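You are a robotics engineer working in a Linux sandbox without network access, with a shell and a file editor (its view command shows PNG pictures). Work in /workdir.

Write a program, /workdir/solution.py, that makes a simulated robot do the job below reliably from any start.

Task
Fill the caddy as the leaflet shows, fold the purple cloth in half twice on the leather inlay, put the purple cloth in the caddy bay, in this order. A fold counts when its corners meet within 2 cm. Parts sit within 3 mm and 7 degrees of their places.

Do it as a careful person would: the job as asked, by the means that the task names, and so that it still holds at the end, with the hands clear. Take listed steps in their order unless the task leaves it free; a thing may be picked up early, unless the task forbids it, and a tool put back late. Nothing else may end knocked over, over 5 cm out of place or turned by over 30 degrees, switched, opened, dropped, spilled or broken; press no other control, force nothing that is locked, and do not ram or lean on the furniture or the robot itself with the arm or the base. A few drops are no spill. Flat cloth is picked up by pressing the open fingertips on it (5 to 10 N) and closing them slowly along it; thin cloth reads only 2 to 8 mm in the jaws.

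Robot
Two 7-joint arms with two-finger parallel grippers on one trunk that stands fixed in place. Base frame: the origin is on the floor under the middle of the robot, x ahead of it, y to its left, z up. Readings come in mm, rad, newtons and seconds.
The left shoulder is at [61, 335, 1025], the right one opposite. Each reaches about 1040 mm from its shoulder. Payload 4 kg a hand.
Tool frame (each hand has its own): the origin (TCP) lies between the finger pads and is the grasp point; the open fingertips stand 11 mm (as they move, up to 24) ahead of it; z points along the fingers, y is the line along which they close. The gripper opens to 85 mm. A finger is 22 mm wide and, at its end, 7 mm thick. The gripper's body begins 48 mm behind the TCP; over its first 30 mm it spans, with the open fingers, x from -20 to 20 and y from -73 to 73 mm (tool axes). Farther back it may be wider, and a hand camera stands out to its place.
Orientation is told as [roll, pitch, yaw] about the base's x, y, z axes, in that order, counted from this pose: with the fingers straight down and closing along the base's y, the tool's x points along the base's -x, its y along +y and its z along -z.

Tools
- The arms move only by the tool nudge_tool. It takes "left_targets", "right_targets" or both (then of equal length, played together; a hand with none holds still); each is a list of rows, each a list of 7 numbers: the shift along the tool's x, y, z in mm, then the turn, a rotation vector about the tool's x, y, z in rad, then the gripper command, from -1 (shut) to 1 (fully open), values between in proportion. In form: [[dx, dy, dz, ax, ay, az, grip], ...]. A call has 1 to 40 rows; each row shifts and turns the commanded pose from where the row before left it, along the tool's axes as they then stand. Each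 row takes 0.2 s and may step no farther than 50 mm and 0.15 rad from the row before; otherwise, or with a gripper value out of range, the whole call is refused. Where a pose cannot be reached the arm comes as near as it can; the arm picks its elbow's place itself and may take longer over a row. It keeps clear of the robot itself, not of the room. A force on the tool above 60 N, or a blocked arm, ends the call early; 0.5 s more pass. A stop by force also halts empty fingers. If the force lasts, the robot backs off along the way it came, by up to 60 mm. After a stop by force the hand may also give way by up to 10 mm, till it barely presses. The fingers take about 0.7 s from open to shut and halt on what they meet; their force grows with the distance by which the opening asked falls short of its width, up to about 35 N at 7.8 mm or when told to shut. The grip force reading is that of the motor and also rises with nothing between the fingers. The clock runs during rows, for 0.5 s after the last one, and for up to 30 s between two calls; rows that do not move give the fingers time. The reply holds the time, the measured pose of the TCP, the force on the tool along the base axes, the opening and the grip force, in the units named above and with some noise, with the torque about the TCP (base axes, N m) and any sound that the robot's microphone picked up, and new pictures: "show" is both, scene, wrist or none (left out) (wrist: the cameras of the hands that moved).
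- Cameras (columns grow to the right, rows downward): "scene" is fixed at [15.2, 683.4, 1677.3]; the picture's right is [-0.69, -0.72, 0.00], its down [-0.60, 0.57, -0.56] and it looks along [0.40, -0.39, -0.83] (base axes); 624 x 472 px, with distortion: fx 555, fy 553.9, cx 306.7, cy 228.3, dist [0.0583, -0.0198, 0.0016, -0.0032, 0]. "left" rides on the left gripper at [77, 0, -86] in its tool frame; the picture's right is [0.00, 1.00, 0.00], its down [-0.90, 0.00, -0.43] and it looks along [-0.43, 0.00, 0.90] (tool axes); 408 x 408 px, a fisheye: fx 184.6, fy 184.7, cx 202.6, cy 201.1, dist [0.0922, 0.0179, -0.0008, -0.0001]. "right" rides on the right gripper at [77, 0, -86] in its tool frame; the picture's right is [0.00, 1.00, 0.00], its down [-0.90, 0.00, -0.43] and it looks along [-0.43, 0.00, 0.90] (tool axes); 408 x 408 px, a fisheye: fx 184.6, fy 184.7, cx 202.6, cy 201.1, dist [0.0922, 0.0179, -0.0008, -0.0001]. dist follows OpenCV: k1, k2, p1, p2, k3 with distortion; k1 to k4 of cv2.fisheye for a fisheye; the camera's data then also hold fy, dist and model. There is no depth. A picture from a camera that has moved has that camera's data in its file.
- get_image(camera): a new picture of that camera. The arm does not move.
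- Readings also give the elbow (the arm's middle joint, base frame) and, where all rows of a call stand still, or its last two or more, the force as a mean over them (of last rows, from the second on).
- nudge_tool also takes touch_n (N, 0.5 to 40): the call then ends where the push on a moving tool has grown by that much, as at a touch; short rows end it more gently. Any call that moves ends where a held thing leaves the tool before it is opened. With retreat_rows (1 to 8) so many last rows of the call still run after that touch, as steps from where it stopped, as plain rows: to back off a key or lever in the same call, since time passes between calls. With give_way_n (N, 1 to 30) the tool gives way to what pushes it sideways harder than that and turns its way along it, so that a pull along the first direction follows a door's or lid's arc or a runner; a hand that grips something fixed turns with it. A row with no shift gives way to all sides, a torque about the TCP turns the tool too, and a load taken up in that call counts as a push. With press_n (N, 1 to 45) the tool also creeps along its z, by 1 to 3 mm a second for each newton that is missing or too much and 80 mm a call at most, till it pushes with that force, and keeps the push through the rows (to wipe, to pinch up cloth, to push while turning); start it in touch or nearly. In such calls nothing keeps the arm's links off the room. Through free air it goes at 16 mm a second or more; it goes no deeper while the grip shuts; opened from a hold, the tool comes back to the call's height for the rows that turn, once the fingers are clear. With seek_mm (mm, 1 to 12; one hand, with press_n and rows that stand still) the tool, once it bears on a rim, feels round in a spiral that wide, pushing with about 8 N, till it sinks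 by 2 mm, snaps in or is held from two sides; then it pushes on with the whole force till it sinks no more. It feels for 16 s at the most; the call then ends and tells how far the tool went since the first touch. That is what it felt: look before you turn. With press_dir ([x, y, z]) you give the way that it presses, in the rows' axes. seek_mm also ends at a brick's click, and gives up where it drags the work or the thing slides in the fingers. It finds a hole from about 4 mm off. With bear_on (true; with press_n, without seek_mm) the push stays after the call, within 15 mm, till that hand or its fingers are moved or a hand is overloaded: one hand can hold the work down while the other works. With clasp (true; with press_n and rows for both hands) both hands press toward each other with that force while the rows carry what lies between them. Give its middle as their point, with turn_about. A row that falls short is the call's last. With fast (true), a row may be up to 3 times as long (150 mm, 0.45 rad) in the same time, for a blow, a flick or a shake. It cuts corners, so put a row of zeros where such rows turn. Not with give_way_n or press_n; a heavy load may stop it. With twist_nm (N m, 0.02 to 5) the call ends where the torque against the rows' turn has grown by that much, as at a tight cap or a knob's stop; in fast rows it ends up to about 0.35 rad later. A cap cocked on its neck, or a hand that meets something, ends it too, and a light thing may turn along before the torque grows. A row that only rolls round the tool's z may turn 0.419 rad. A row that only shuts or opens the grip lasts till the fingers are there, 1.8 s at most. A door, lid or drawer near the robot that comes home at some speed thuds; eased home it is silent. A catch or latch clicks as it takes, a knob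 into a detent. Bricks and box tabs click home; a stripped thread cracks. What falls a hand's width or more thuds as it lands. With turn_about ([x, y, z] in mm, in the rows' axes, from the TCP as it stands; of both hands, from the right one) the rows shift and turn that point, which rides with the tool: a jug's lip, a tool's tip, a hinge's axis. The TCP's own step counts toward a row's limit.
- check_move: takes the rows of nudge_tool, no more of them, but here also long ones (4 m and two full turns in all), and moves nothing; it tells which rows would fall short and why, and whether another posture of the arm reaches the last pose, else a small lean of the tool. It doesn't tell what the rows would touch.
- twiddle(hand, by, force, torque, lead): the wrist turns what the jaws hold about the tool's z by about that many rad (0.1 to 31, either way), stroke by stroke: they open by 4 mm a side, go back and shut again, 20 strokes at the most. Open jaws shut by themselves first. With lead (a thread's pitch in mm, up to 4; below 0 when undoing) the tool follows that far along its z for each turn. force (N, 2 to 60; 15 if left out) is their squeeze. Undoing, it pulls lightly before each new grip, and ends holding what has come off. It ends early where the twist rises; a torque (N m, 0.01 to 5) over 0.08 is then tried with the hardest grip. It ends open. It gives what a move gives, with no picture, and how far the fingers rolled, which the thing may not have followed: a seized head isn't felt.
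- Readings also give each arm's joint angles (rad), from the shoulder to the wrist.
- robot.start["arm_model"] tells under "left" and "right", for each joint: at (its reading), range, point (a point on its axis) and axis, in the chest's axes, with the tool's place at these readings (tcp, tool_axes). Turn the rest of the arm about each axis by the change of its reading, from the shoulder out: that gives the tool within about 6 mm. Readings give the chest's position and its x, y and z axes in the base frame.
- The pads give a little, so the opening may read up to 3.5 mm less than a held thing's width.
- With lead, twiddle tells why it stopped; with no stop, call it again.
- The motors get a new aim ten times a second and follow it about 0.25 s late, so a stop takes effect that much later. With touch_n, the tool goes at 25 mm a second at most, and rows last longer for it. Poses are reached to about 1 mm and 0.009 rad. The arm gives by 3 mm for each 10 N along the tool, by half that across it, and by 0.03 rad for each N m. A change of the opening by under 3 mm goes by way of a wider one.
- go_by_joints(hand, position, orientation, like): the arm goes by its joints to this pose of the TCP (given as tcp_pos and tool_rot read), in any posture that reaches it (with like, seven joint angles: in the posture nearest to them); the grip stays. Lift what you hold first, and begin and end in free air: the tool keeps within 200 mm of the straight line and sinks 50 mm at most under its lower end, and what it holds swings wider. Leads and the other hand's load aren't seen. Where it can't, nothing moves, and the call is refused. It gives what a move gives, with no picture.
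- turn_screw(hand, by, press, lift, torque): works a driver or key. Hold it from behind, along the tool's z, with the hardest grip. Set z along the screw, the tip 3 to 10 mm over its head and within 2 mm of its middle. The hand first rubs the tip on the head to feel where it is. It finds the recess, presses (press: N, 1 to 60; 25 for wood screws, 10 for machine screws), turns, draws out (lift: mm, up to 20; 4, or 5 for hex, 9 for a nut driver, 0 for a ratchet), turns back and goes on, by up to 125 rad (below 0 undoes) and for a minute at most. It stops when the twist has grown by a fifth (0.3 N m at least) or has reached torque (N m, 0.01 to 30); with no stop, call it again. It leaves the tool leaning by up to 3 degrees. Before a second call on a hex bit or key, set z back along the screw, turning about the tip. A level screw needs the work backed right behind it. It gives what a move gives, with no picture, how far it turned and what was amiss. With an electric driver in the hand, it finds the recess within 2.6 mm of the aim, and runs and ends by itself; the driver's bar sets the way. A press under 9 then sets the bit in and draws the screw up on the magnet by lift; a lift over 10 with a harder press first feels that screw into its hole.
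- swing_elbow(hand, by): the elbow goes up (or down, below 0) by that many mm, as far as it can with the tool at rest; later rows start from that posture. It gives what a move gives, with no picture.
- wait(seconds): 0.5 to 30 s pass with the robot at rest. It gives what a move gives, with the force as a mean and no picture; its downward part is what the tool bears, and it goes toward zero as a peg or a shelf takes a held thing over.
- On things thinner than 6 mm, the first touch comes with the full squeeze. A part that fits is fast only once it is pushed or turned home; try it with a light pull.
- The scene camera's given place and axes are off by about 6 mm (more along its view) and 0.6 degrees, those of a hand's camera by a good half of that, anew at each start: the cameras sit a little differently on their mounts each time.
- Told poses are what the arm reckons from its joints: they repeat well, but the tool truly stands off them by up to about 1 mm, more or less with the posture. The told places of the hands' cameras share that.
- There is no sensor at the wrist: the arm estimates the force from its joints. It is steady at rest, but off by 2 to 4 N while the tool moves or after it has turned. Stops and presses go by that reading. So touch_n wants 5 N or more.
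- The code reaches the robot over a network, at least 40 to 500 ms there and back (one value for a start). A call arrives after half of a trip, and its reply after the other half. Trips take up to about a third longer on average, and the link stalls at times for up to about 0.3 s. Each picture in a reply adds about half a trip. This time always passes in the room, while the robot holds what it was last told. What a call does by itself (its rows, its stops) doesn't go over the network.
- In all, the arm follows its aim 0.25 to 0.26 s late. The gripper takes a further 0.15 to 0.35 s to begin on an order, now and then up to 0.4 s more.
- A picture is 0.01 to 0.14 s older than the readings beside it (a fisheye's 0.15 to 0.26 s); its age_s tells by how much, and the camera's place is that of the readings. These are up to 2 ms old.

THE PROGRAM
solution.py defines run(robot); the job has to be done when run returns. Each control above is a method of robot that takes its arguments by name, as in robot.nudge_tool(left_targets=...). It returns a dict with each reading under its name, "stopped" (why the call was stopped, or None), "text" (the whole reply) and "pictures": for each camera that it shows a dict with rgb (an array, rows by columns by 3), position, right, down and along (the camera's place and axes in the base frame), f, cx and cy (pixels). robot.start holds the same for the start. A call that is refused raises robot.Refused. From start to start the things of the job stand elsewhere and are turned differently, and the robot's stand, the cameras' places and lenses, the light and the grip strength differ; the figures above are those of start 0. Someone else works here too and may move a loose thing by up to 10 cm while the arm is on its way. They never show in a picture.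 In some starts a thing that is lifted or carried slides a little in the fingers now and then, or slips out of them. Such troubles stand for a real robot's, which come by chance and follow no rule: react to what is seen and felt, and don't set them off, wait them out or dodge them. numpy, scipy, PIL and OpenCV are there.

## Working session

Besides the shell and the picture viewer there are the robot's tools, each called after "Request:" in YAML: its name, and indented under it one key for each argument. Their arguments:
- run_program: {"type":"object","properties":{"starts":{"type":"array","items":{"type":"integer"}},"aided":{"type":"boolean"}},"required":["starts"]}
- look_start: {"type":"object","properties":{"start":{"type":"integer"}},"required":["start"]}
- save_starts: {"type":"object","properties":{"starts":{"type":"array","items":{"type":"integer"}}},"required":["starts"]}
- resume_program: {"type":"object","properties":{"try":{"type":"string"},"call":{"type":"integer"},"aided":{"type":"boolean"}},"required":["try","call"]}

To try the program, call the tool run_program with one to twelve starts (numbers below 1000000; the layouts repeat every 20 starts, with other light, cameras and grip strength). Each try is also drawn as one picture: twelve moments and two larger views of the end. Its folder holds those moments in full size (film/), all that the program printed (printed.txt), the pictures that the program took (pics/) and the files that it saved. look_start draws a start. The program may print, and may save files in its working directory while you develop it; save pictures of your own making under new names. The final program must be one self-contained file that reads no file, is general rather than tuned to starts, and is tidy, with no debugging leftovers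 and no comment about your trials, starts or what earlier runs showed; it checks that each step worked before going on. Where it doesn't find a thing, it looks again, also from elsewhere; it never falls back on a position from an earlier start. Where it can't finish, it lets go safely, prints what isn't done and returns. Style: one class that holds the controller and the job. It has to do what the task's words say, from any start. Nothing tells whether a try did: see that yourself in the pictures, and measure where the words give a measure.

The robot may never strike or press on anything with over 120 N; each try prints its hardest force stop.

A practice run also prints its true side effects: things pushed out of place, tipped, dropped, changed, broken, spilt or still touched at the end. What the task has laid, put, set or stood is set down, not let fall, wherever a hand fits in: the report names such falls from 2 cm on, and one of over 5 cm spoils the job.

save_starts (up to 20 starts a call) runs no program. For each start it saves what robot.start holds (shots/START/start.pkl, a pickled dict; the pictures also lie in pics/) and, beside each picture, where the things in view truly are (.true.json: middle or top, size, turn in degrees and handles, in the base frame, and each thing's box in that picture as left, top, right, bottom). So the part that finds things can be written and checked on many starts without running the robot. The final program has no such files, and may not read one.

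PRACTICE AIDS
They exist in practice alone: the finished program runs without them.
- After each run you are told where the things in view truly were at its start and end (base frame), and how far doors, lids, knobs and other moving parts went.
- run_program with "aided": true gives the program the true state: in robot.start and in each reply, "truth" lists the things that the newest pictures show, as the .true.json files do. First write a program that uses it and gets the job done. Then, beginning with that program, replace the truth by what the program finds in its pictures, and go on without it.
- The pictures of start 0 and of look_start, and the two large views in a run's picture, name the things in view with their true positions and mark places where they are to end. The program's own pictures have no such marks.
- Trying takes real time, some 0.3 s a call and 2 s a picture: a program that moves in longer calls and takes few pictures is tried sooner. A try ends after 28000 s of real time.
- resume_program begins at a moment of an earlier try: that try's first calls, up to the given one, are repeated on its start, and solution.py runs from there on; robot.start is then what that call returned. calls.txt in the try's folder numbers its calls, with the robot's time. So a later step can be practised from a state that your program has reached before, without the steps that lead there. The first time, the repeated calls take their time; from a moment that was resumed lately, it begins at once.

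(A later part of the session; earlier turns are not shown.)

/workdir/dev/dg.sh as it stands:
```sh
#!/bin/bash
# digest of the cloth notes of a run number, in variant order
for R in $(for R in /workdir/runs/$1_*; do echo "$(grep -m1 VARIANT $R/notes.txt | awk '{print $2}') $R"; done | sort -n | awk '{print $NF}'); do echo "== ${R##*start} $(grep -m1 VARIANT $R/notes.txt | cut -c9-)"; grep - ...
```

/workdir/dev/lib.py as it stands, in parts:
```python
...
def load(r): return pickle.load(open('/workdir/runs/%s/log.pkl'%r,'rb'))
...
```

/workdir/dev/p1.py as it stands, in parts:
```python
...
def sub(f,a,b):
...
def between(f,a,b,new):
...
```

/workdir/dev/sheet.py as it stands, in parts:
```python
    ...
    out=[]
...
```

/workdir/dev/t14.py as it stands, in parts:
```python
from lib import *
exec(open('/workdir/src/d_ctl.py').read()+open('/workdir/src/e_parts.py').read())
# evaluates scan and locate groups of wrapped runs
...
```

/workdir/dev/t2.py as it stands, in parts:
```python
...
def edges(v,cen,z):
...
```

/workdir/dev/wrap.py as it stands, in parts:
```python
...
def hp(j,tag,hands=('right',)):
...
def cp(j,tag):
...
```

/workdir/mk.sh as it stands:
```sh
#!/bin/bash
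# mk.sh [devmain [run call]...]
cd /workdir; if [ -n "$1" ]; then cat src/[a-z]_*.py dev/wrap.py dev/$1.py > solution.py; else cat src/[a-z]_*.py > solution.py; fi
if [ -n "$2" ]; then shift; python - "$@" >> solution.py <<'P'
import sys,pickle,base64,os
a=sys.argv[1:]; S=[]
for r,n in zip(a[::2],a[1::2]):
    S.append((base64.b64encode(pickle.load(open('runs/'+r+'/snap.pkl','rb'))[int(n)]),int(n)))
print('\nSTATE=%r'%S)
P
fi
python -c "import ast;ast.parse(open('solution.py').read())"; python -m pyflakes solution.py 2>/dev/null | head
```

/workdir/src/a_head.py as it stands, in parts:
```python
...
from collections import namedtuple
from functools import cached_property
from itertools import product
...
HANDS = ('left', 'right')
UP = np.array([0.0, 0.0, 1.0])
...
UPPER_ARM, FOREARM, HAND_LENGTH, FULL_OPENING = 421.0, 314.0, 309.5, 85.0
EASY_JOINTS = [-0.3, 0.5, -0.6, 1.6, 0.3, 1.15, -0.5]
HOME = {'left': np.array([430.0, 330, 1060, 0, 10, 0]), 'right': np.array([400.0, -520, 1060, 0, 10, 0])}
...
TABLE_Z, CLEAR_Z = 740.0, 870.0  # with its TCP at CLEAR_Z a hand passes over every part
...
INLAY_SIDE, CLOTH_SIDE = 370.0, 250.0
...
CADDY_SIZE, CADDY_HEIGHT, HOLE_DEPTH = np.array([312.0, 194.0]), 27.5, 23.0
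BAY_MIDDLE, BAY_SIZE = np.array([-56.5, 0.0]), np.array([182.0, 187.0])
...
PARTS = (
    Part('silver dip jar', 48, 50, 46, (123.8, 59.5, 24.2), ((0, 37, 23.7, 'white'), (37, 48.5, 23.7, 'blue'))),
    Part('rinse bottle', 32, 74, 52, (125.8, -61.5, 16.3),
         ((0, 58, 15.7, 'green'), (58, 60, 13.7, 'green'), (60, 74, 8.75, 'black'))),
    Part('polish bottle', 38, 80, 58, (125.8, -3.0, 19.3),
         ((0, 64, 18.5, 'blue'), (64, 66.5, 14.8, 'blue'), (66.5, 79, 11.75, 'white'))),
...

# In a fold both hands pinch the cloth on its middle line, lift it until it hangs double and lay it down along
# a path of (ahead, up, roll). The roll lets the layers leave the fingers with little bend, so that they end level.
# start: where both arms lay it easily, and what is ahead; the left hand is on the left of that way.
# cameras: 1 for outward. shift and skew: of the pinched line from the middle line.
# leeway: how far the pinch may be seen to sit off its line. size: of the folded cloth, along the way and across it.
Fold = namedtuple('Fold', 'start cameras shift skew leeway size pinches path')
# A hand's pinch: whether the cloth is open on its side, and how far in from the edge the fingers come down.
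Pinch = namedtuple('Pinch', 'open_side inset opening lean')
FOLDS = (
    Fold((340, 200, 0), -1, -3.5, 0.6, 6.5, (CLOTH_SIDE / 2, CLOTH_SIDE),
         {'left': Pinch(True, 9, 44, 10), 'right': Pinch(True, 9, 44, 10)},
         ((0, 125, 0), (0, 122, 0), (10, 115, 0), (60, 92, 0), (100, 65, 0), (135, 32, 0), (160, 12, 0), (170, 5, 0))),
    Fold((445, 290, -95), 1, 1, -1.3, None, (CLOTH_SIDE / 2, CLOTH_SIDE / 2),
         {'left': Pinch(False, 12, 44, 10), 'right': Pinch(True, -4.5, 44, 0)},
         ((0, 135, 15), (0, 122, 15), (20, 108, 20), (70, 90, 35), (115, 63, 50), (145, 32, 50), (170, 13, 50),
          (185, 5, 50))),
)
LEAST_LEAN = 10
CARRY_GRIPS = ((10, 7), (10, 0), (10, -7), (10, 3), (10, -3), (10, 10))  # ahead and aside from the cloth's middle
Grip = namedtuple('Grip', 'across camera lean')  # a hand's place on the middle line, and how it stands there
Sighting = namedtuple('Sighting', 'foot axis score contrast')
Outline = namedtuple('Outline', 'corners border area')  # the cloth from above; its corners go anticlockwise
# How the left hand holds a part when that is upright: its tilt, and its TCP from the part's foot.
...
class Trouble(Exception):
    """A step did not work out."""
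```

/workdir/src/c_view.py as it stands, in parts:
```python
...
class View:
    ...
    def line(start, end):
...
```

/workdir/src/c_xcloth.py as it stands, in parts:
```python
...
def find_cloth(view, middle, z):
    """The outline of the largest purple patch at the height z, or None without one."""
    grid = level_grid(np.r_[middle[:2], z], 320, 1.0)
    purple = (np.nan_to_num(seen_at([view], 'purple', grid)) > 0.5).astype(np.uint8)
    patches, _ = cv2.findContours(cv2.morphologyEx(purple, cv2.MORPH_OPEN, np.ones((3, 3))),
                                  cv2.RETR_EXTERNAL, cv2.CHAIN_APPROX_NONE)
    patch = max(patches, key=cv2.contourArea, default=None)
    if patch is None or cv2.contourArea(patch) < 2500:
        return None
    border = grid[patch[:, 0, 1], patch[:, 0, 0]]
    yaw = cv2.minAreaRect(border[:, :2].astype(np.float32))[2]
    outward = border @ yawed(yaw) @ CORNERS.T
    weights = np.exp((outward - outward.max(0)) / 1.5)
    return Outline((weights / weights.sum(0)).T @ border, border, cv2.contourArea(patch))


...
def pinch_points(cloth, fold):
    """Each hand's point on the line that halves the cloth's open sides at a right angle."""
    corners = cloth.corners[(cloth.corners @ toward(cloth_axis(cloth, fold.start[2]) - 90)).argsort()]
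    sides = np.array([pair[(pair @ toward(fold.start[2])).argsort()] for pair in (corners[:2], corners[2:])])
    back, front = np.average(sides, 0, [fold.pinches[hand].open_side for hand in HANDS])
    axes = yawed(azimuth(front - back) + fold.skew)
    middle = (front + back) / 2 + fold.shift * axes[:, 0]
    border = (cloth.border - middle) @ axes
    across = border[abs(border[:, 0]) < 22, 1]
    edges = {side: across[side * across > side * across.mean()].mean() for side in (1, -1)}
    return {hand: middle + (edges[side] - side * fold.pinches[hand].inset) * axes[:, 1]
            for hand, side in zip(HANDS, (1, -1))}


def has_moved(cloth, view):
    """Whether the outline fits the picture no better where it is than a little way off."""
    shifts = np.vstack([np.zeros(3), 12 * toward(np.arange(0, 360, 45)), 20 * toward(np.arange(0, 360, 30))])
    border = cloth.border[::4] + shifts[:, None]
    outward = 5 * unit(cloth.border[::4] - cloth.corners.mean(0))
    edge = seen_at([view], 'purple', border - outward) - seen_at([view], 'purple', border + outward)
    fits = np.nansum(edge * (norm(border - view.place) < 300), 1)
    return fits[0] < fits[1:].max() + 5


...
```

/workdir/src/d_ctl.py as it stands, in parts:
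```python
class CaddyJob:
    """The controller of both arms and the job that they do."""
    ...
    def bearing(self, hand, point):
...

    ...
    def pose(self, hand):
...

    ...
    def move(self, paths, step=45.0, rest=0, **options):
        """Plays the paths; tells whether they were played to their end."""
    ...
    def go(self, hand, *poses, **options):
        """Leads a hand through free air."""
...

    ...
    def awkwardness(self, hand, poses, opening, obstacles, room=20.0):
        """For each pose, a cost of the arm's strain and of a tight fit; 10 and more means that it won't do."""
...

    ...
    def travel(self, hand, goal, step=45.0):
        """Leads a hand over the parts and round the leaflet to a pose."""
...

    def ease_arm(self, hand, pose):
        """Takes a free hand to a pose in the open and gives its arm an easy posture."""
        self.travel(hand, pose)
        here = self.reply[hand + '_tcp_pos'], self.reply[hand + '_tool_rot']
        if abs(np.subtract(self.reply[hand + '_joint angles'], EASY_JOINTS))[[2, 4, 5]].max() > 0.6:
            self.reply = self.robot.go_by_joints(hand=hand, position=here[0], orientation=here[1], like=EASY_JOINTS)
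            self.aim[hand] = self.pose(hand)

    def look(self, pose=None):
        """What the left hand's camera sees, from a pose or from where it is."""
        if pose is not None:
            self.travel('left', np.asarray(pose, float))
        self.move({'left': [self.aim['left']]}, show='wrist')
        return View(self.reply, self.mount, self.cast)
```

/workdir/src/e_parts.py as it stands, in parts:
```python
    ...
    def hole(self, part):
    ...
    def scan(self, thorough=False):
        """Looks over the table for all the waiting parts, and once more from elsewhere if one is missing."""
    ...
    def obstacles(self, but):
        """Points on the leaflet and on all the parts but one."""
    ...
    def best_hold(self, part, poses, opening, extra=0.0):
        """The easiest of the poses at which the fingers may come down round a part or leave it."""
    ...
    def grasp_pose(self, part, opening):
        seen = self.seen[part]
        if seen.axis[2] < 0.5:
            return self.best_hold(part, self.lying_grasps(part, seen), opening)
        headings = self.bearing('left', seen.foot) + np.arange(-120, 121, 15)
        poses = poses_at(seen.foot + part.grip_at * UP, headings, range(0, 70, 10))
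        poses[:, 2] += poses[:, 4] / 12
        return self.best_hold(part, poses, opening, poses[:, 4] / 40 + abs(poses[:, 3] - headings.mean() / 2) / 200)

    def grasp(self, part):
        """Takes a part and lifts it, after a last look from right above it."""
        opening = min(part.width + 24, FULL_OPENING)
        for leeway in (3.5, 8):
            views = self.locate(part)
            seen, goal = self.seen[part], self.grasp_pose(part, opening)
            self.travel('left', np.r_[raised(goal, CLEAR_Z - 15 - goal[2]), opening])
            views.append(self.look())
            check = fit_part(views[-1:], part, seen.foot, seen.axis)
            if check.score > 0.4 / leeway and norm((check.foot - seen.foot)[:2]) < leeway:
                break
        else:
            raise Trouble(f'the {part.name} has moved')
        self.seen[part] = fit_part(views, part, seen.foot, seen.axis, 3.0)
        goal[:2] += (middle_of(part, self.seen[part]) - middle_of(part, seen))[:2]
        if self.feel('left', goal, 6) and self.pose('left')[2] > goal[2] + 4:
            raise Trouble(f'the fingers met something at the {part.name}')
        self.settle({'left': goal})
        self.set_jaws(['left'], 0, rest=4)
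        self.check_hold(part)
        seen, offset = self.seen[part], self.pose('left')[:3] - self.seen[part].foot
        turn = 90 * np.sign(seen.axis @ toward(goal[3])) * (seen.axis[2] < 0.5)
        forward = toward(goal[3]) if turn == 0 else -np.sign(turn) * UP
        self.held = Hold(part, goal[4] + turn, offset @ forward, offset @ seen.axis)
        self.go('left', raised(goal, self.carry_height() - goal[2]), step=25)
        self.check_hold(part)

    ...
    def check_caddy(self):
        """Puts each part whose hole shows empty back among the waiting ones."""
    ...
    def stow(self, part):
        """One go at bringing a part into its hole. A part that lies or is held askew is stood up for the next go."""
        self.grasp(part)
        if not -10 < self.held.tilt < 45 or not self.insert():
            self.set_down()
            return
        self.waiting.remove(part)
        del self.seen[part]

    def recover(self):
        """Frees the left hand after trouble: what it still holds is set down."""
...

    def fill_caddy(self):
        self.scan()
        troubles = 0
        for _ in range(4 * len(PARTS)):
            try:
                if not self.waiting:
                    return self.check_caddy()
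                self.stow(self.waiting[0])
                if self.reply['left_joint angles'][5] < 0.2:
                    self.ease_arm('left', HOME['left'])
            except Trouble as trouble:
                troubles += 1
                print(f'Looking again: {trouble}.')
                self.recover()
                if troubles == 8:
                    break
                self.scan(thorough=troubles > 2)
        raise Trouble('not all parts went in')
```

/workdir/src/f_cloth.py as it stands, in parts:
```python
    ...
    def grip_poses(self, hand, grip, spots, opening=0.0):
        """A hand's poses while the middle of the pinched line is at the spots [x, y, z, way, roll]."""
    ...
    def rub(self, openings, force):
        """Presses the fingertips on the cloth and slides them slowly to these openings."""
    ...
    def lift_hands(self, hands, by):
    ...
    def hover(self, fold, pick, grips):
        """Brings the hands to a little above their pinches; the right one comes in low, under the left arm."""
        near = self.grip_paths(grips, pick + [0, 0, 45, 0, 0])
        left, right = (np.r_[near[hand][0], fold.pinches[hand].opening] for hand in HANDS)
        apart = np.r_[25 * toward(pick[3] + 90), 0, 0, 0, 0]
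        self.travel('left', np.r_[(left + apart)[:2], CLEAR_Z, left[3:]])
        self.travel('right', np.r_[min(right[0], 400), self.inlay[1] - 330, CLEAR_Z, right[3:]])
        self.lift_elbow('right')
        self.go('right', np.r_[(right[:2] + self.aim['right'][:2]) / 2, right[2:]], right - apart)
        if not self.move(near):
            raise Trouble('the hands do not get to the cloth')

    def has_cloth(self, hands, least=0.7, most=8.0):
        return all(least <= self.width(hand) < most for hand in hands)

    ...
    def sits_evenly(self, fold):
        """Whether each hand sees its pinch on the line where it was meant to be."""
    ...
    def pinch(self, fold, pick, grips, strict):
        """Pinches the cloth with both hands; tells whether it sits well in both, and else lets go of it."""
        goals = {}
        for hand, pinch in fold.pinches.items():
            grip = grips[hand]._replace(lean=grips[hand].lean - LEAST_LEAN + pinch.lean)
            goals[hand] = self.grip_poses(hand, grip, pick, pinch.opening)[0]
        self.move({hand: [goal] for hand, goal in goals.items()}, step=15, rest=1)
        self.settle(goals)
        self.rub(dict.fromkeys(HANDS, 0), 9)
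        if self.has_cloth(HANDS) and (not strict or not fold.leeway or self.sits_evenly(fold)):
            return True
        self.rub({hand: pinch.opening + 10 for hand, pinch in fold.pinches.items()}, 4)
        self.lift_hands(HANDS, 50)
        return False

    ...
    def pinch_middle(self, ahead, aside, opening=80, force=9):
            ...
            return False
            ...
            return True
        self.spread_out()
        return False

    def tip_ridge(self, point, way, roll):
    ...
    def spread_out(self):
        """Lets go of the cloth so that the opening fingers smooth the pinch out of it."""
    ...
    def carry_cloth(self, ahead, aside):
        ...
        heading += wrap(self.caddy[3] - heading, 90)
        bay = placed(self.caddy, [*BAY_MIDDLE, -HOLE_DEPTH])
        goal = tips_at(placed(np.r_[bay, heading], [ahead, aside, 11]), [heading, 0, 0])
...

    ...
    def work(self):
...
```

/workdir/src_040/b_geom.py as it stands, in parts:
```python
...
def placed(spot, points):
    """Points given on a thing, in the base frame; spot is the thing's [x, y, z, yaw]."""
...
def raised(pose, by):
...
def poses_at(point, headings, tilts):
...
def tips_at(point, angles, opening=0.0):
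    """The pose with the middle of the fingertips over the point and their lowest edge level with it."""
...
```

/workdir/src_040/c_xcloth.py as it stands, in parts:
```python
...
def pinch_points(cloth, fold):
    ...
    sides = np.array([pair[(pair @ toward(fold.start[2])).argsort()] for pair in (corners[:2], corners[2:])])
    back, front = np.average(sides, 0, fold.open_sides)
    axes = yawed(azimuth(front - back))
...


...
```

```bash
cd /workdir; cat runs/082_start253/calls.txt | tr '\n' ';'; ls runs/082_start253 runs/082_start253/pics; for f in runs/082_start253/pics/*left*.json; do python - $f <<'P'
import json,sys
d=json.load(open(sys.argv[1])); print(sys.argv[1][-20:], d.get('position'), d.get('along'))
P
done; echo; cat runs/082_start255/printed.txt runs/082_start248/printed.txt runs/082_start252/printed.txt; cat dev/lib.py
```

```text
1 1.3 s nudge_tool;2 6.9 s nudge_tool;3 10.2 s go_by_joints;4 13.3 s swing_elbow;5 19.0 s nudge_tool;6 27.8 s go_by_joints;7 29.6 s nudge_tool;8 30.5 s nudge_tool;9 31.8 s nudge_tool;10 32.6 s nudge_tool;11 34.7 s nudge_tool;12 35.5 s nudge_tool;13 38.8 s nudge_tool;14 39.6 s nudge_tool;15 43.0 s swing_elbow;16 47.0 s nudge_tool;17 47.8 s nudge_tool;18 50.0 s swing_elbow;19 52.8 s nudge_tool;20 53.6 s nudge_tool;21 56.5 s nudge_tool;22 57.4 s nudge_tool;23 62.0 s nudge_tool;24 62.9 s nudge_tool;25 64.2 s swing_elbow;26 65.8 s nudge_tool;27 66.6 s nudge_tool;runs/082_start253:
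calls.txt
film
film.png
pics
printed.txt
solution.py

runs/082_start253/pics:
000_left.json
000_left.png
000_right.json
000_right.png
000_scene.json
000_scene.png
012_left.json
012_left.png
014_left.json
014_left.png
017_left.json
017_left.png
019_left.json
019_left.png
023_left.json
023_left.png
027_left.json
027_left.png
030_left.json
030_left.png
033_left.json
033_left.png
3/pics/000_left.json [397.5, 266.8, 1127.4] [0.4321, 0.0, -0.9019]
3/pics/012_left.json [484.0, 164.3, 1171.6] [-0.0085, 0.0015, -1.0]
3/pics/014_left.json [483.9, 163.5, 1171.6] [-0.0083, 0.0016, -1.0]
3/pics/017_left.json [451.4, -104.1, 1171.6] [-0.0035, 0.0069, -1.0]
3/pics/019_left.json [485.0, 434.4, 1170.2] [-0.0082, -0.0012, -1.0]
3/pics/023_left.json [667.1, 390.9, 957.0] [-0.1479, 0.4047, -0.9024]
3/pics/027_left.json [667.2, 421.7, 968.8] [-0.2651, -0.0024, -0.9642]
3/pics/030_left.json [666.8, 449.2, 957.9] [-0.1464, -0.4002, -0.9046]
3/pics/033_left.json [503.8, 72.1, 1007.6] [-0.4055, 0.1428, -0.9029]

Looking again: the silver dip jar is not where it was.
Looking again: there is no room for the hand at the silver dip jar.
Looking again: there is no room for the hand at the silver dip jar.
Looking again: there is no room for the hand at the silver dip jar.
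Looking again: there is no room for the hand at the silver dip jar.
Looking again: the left hand did not get there: stopped in row 4 (left hand): the held thing left the tool; the commanded pose is now the measured one.
Looking again: there is no room for the hand at the silver dip jar.
Looking again: there is no room for the hand at the silver dip jar.
Stopped: not all parts went in. Not done: fill the caddy; find the cloth; fold the cloth once; fold it again; put it in the bay.
Looking again: there is no room for the hand at the rinse bottle.
Looking again: there is no room for the hand at the rinse bottle.
Looking again: there is no room for the hand at the rinse bottle.
The caddy is filled and the folded cloth lies in its bay.
Looking again: the polish bottle is not in the fingers.
The caddy is filled and the folded cloth lies in its bay.
import sys,pickle,glob,os,time
sys.path.insert(0,'/workdir/dev')
exec(''.join(open(f).read() for f in sorted(glob.glob('/workdir/src/[abc]_*.py'))))
from sheet import sheet
np.set_printoptions(suppress=True,precision=2,linewidth=200)
RUNS=['026_start1']+['027_start%d'%i for i in (2,3,4,5,6,8,9,10)]
def load(r): return pickle.load(open('/workdir/runs/%s/log.pkl'%r,'rb'))
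def tfoot(T,n): return np.array(T[n]['centre'][:2]+[T[n]['foot_top_z'][0]],float)

import functools
@functools.cache
def castof(run):
    st=pickle.load(open('/workdir/runs/%s/state.pkl'%run,'rb'))
    if 'cast' in st: return st['cast']
    v=View(load(run)[1][1],np.zeros(7),np.zeros(2)); return np.median(v.tone[v.clear>0,:2],0)-ROOM_HUE
```

```bash
cd /workdir; python dev/t31.py
```

```text
0 12 []
1 13 []
2 13 []
3 12 []
4 12 []
5 12 ['silve@[776 -57] st 0.0 0.0 grasp 0.1 tilt 40']
6 12 []
7 13 []
8 13 ['rinse@[267 188] st 0.2 0.2 grasp 1.0 tilt 10']
9 13 []
10 12 []
11 12 ['rinse@[ 758 -111] st 0.1 0.1 grasp 0.3 tilt 40']
12 13 []
13 12 []
14 12 []
15 11 ['dusti@[826 -25] st 0.0 0.0 grasp 0.1 tilt 50']
16 13 []
17 12 []
18 13 []
19 13 []
```

```bash
cd /workdir; ./dev/dg.sh 086 'SPREAD|pinch_mid|tip_r|c0 |cdown|c62' | grep -v "pk " | cut -c1-120 | head -120
```

```text
== 301 0 80 15
cloth 131 size [117 132] SPREAD 20 al [-4 -1 13 -7] ac [-1 -7 6 2] z [1 3 1 1]
 pinch_middle True 10 15 () edges 39.9 -69.4
 c0 140 w 6.4 al [-69 -59 -51 -72] ac [-48 -54 -39 -43] z [-1 2 -1 -1]
 c62 144 w 3.6 al [-69 -67 -54 -75] ac [-10 -14 -5 6] z [-51 -45 -54 -51]
 cdown 146 w 3.6 al [-68 -66 -50 -76] ac [-48 -46 -43 -44] z [-10 -6 -10 -10]
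cloth 152 size [105 132] SPREAD 28 al [-4 -6 19 -9] ac [-4 0 1 3] z [6 8 6 6]
cloth 158 size [112 133] SPREAD 29 al [-4 -6 20 -10] ac [-4 -1 2 3] z [6 8 6 6]
cloth 164 size [114 132] SPREAD 28 al [-3 -8 19 -9] ac [-4 -3 3 4] z [6 8 6 6]
== 321 1 62 15
cloth 111 size [152 126] SPREAD 36 al [-3 -2 9 -4] ac [-17 2 16 -1] z [1 4 0 1]
 pinch_middle True 10 15 () edges 58.2 -83.0
 c0 121 w 4.3 al [-66 -58 -49 -65] ac [-40 -32 -30 -43] z [-1 12 -2 -1]
 c62 125 w 4.3 al [-70 -55 -51 -69] ac [-29 -32 -18 -26] z [-21 12 -39 -26]
 cdown 127 w 4.3 al [-71 -54 -52 -71] ac [-33 -32 -39 -34] z [-9 9 -10 -10]
cloth 131 size [135 128] SPREAD 24 al [-7 -5 15 -4] ac [-4 9 -4 -2] z [6 9 6 6]
== 341 2 80 10
cloth 133 size [136 142] SPREAD 41 al [0 -20 21 -1] ac [-13 1 -1 12] z [1 1 1 1]
 pinch_middle True 10 10 () edges 53.5 -73.8
 c0 143 w 3.6 al [-42 -50 -30 -46] ac [-65 -56 -50 -42] z [-1 9 0 -1]
 c62 147 w 3.6 al [-44 -66 -22 -49] ac [-32 -31 -12 -7] z [-54 -35 -56 -41]
 cdown 149 w 3.6 al [-47 -67 -23 -53] ac [-59 -43 -51 -35] z [-10 -10 -9 -10]
cloth 153 size [121 139] SPREAD 50 al [-2 -21 26 -3] ac [-10 7 -9 12] z [6 6 6 6]
== 361 3 62 15
cloth 109 size [132 141] SPREAD 41 al [-7 -13 23 -4] ac [-7 7 -4 4] z [5 18 1 14]
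 tip_ridge 122 35 w 7.5
 tip_ridge 126 -35 w 3.6
 pinch_middle True 10 15 () edges 43.5 -77.3
 c0 127 w 3.6 al [-66 -67 -35 -63] ac [-45 -28 -52 -29] z [4 12 -3 10]
 c62 131 w 3.6 al [-67 -71 -17 -44] ac [-18 -20 -14 -23] z [-44 -17 -61 -61]
 cdown 133 w 3.6 al [-68 -71 -14 -35] ac [-44 -25 -56 -79] z [-10 -9 -10 -10]
cloth 139 size [130 132] SPREAD 70 al [-22 -24 36 10] ac [5 28 -8 -25] z [6 7 7 5]
 pinch_middle True 10 11 () edges 24.0 -67.0
 c0 146 w 6.5 al [-58 -80 -12 -26] ac [-47 -29 -27 -53] z [-1 8 -2 11]
 c62 150 w 4.4 al [-68 -80 -18 -26] ac [-26 -24 -17 -35] z [-21 5 -33 -47]
 cdown 152 w 4.4 al [-69 -80 -23 -31] ac [-30 -22 -24 -50] z [-10 5 -10 -1]
cloth 156 size [129 143] SPREAD 74 al [-18 -36 30 24] ac [-5 18 12 -24] z [6 6 6 13]
== 381 4 80 15
cloth 110 size [144 147] SPREAD 55 al [-3 -23 30 -5] ac [-19 5 -8 21] z [1 1 1 1]
 pinch_middle True 10 15 () edges 54.6 -78.0
 c0 118 w 4.4 al [-72 -68 -38 -69] ac [-55 -44 -47 -16] z [-1 2 -1 -1]
 c62 122 w 4.0 al [-64 -70 -37 -64] ac [-5 -23 -21 10] z [-55 -27 -53 -21]
 cdown 124 w 4.0 al [-76 -75 -43 -70] ac [-47 -34 -47 -4] z [-10 -10 -10 -10]
cloth 128 size [144 142] SPREAD 54 al [-1 -23 29 -5] ac [-19 3 -10 25] z [6 6 6 6]
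== 401 5 62 10
cloth 109 size [149 135] SPREAD 43 al [2 3 0 -4] ac [-20 -6 23 3] z [1 3 1 1]
 tip_ridge 121 35 w 3.9
 pinch_middle True 10 10 () edges 65.2 -77.8
 c0 122 w 3.9 al [-62 -59 -68 -70] ac [-56 -36 -29 -44] z [-6 -4 -6 -6]
 c62 126 w 3.9 al [-67 -63 -64 -71] ac [-17 -25 -7 -10] z [-48 -19 -39 -42]
 cdown 128 w 3.9 al [-64 -64 -62 -70] ac [-52 -30 -33 -39] z [-10 -7 -10 -10]
cloth 132 size [130 131] SPREAD 30 al [-1 1 5 -5] ac [-15 -5 15 5] z [6 7 6 6]
== 421 6 80 15
cloth 115 size [132 127] SPREAD 28 al [-1 -4 7 -2] ac [-4 -13 13 4] z [1 2 0 1]
 pinch_middle True 10 15 () edges 41.1 -72.7
 c0 125 w 3.2 al [-64 -57 -53 -68] ac [-52 -51 -48 -45] z [-2 3 -2 -2]
 c62 129 w 2.9 al [-66 -58 -46 -66] ac [-19 -21 -10 -18] z [-45 -44 -56 -44]
 cdown 131 w 2.9 al [-68 -60 -50 -68] ac [-49 -50 -51 -44] z [-9 -7 -9 -9]
cloth 137 size [111 124] SPREAD 17 al [-4 -4 12 -4] ac [-1 -1 -1 3] z [6 7 6 6]
cloth 143 size [120 123] SPREAD 20 al [-4 -5 12 -3] ac [1 -9 1 7] z [6 8 6 6]
== 441 7 62 15
cloth 110 size [144 130] SPREAD 22 al [-2 -1 4 -1] ac [-10 4 11 -4] z [1 5 1 1]
 pinch_middle True 10 15 () edges 54.5 -79.8
 c0 117 w 4.3 al [-59 -57 -57 -60] ac [-58 -42 -39 -54] z [-2 1 -2 -2]
 c62 121 w 4.3 al [-65 -63 -57 -61] ac [-16 -30 -3 -13] z [-51 -21 -42 -54]
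 cdown 123 w 4.3 al [-67 -64 -58 -63] ac [-50 -33 -35 -50] z [-11 -8 -12 -11]
cloth 128 size [137 129] SPREAD 19 al [-4 -2 6 0] ac [-8 8 7 -8] z [7 10 6 6]
== 461 8 80 10
cloth 115 size [135 139] SPREAD 44 al [6 -17 17 -7] ac [-19 18 0 1] z [1 1 1 1]
 tip_ridge 126 35 w 4.9
 pinch_middle True 10 10 () edges 55.6 -72.2
 c0 127 w 4.9 al [-40 -77 -41 -61] ac [-58 -29 -36 -45] z [-5 -3 -5 -5]
 c62 131 w 4.9 al [-47 -77 -43 -65] ac [-22 -27 -14 -15] z [-46 -8 -34 -39]
 cdown 133 w 4.9 al [-39 -77 -42 -65] ac [-58 -30 -35 -42] z [-10 -4 -10 -10]
cloth 137 size [130 137] SPREAD 43 al [9 -17 20 -11] ac [-18 16 3 0] z [6 6 6 6]
== 481 9 62 15
cloth 114 size [123 129] SPREAD 16 al [-3 -1 3 1] ac [3 -10 0 6] z [2 4 1 1]
 pinch_middle True 10 15 () edges 39.6 -67.3
 c0 124 w 6.8 al [-71 -52 -65 -66] ac [-52 -58 -54 -50] z [0 2 -1 -1]
 c62 128 w 6.5 al [-72 -68 -61 -62] ac [-14 -21 -9 -9] z [-45 -35 -60 -51]
 cdown 130 w 6.5 al [-77 -73 -66 -68] ac [-42 -36 -50 -45] z [-9 -6 -9 -9]
cloth 134 size [121 133] SPREAD 14 al [-5 0 3 3] ac [3 -10 4 4] z [7 9 6 7]
== 501 10 80 15
cloth 112 size [129 160] SPREAD 64 al [1 -30 33 -5] ac [-15 11 2 2] z [1 1 1 1]
== 521 11 62 10
cloth 115 size [127 142] SPREAD 38 al [-3 -18 19 2] ac [-10 9 -2 2] z [1 1 1 1]
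 tip_ridge 128 35 w 6.0
 pinch_middle True 10 10 () edges 52.3 -68.3
 c0 129 w 6.0 al [-68 -64 -47 -65] ac [-45 -44 -41 -27] z [-5 -4 -5 -5]
 c62 133 w 3.9 al [-66 -68 -44 -65] ac [-19 -33 -19 -14] z [-42 -17 -44 -25]
 cdown 135 w 3.9 al [-66 -70 -46 -66] ac [-44 -36 -38 -22] z [-12 -12 -12 -11]
cloth 139 size [126 136] SPREAD 41 al [-2 -17 21 -2] ac [-12 10 -5 6] z [6 6 6 6]
```

```bash
cd /workdir; cp -r src src_086; python - <<'P'
exec(open('/workdir/dev/p1.py').read())
between('a_head.py',"# In a fold both hands","Sighting =",'''# In a fold both hands pinch the cloth on its middle line, lift it until it hangs double and lay it down along
# a path of (ahead, up, roll). The roll lets the layers leave the fingers with little bend, so that they end level.
# start: where both arms lay it easily, and what is ahead; the left hand is on the left of that way.
# cameras: 1 for outward. shift and skew: of the pinched line from the middle line.
# opening: of the fingers as they come down; only a wide one gathers a lower layer too. thickest: of a sound pinch.
# open_sides: whether each hand is at a side without a crease. insets: how far in from the edge each comes down.
# leeway: how far the pinch may be seen to sit off its line. size: of the folded cloth, along the way and across it.
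Fold = namedtuple('Fold', 'start cameras shift skew opening thickest open_sides insets leeway size path')
FOLDS = (
    Fold((340, 200, 0), -1, -3.5, 0.6, 44, 5.5, (1, 1), (9, 9), 6.5, (CLOTH_SIDE / 2, CLOTH_SIDE),
         ((0, 125, 0), (0, 122, 0), (10, 115, 0), (60, 92, 0), (100, 65, 0), (135, 32, 0), (160, 12, 0), (170, 5, 0))),
    Fold((445, 290, -95), 1, 1, -1.3, 80, 14, (0, 1), (12, 13), None, (CLOTH_SIDE / 2, CLOTH_SIDE / 2),
         ((0, 111, 15), (0, 101, 15), (16, 89, 20), (58, 74, 35), (95, 52, 50), (120, 26, 50), (140, 11, 50),
          (153, 5, 50))),
)
LEAST_LEAN = 10
# The folded cloth hangs from a pinch near its middle. It is dragged sideways as it lands, so that no flap tucks under.
CARRY_GRIPS = ((10, 12), (10, 8), (10, 15), (10, 5), (10, 12), (10, 8))  # ahead and aside from the cloth's middle
LANDING = ((0, -58, 125), (0, -58, 85), (0, -54, 62), (0, 4, 18), (0, 0, 11))
Grip = namedtuple('Grip', 'across camera lean')  # a hand's place on the middle line, and how it stands there
''')
sub('a_head.py',"'corners border area')","'corners border')")
sub('c_xcloth.py',"border, border, cv2.contourArea(patch))","border, border)")
sub('c_xcloth.py',"[fold.pinches[hand].open_side for hand in HANDS]","fold.open_sides")
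between('c_xcloth.py',"    return {hand: middle + (edges","\n\ndef has_moved",'''    return {hand: middle + (edges[side] - side * inset) * axes[:, 1]
            for hand, side, inset in zip(HANDS, (1, -1), fold.insets)}
''')
sub('f_cloth.py',"fold.pinches[hand].opening] for hand in HANDS)","fold.opening] for hand in HANDS)")
sub('f_cloth.py',"    def has_cloth(self, hands, least=0.7, most=8.0):\n","    def has_cloth(self, hands, least=0.7, most=np.inf):\n")
between('f_cloth.py',"        goals = {}\n","        self.move({hand: [goal] for hand, goal in goals.items()}, step=15, rest=1)",
"        goals = {hand: self.grip_poses(hand, grip, pick, fold.opening)[0] for hand, grip in grips.items()}\n")
between('f_cloth.py',"        if self.has_cloth(HANDS) and (not strict","        self.lift_hands(HANDS, 50)",'''        if self.has_cloth(HANDS, most=fold.thickest if strict else 14):
            if not strict or not fold.leeway or self.sits_evenly(fold):
                return True
        self.rub(dict.fromkeys(HANDS, min(fold.opening + 10, FULL_OPENING)), 4)
''')
between('f_cloth.py',"        bay = placed(self.caddy, [*BAY_MIDDLE","        self.spread_out()\n\n    def smooth",'''        bay = np.r_[placed(self.caddy, [*BAY_MIDDLE, -HOLE_DEPTH]), heading]
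        path = tips_at(placed(bay, np.add(LANDING, [ahead, aside, 0])), [heading, 0, 0])
        self.lift_hands(['left'], 130)
        self.go('left', path[0], step=20, rest=2)
        self.go('left', *path[1:], step=11)
''')
# parts
between('e_parts.py',"        headings = self.bearing('left', seen.foot) + np.arange(-120, 121, 15)","\n    def grasp(self",'''        turns, tilts = np.arange(-120, 121, 15), np.arange(-20, 70, 10)
        poses, later = (poses_at(point + part.grip_at * UP, self.bearing('left', point) + turns, tilts)
                        for point in (seen.foot, self.hole(part) + 50 * UP))
        poses[:, 2] += abs(poses[:, 4]) / 12
        at_hole = self.awkwardness('left', later, part.width, self.obstacles(part)).reshape(len(turns), -1).min(0)
        by_tilt = np.maximum(tilts / 40, -tilts / 15) + np.minimum(at_hole, 3)
        ahead = self.bearing('left', seen.foot) / 2
        return self.best_hold(part, poses, opening, np.tile(by_tilt, len(turns)) + abs(poses[:, 3] - ahead) / 200)
''')
sub('e_parts.py',"if not -10 < self.held.tilt < 45","if not -22 < self.held.tilt < 45")
between('e_parts.py',"    def fill_caddy(self):","        raise Trouble('not all parts went in')",'''    def fill_caddy(self):
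        troubles = 0
        for _ in range(4 * len(PARTS)):
            try:
                if self.reply['left_joint angles'][5] < 0.2:
                    self.ease_arm('left', HOME['left'])
                if not self.waiting:
                    return self.check_caddy()
                if not self.seen:
                    self.scan(thorough=troubles > 2)
                self.stow(self.waiting[0])
            except Trouble as trouble:
                troubles += 1
                print(f'Looking again: {trouble}.')
                self.recover()
                self.seen.clear()
                if troubles == 8:
                    break
''')
between('d_ctl.py',"    def ease_arm(self","    def look(self",'''    def ease_arm(self, hand, pose):
        """Takes a free hand to a pose in the open, or as near as it gets, and gives its arm an easy posture."""
        self.move({hand: [raised(self.aim[hand], max(0, CLEAR_Z + 80 - self.aim[hand][2]))]})
        with suppress(Trouble):
            self.travel(hand, pose)
        here = self.reply[hand + '_tcp_pos'], self.reply[hand + '_tool_rot']
        if abs(np.subtract(self.reply[hand + '_joint angles'], EASY_JOINTS))[[2, 4, 5]].max() > 0.6:
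            with suppress(self.robot.Refused):
                self.reply = self.robot.go_by_joints(hand, *here, like=EASY_JOINTS)
                self.aim[hand] = self.pose(hand)

'''.replace("go_by_joints(hand, *here, like=EASY_JOINTS)","go_by_joints(hand=hand, position=here[0], orientation=here[1], like=EASY_JOINTS)"))
sub('a_head.py',"from functools","from contextlib import suppress\nfrom functools")
P
cat dev/hs.py | head -30; python dev/t31.py
```

```text
import sys,pickle; sys.path.insert(0,'/workdir/dev'); from sheet import sheet
L=pickle.load(open(sys.argv[1]+'/log.pkl','rb'))
ims=[p['rgb'][110:270,124:284] for n,r in L if len(r['pictures'])==2 for p in r['pictures'].values()]
sheet(ims,'/workdir/v/a.png',6,1.4)
0 12 []
1 13 []
2 13 []
3 12 []
4 12 []
5 12 ['silve@[776 -57] st 0.0 0.0 grasp 0.1 tilt 40']
6 12 []
7 13 []
8 13 []
9 13 []
10 12 []
11 12 ['rinse@[ 758 -111] st 0.1 0.1 grasp 0.3 tilt 40']
12 13 []
13 12 []
14 12 []
15 11 ['dusti@[826 -25] st 0.0 0.0 grasp 0.4 tilt 40']
16 13 []
17 12 []
18 13 []
19 13 []
```

```bash
cd /workdir; cat >> dev/wrap.py <<'P'
def watch():
    hc=CaddyJob.has_cloth; so=CaddyJob.spread_out; lh=CaddyJob.lift_hands
    def has_cloth(j,hands,least=0.7,most=np.inf):
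        if least==0.3: hp(j,'hang' if j.aim['left'][2]>820 else 'laid',HANDS)
        return hc(j,hands,least,most)
    def spread_out(j):
        if j.opening['left']==0: cp(j,'cdown')
        so(j)
    def lift_hands(j,hands,by):
        if by==130: cp(j,'c0')
        lh(j,hands,by)
    CaddyJob.has_cloth=has_cloth; CaddyJob.spread_out=spread_out; CaddyJob.lift_hands=lift_hands
P
cat > dev/m28.py <<'P'
def main(j):
    watch(); j.work()
P
./mk.sh m28
```

```text
(no output)
```

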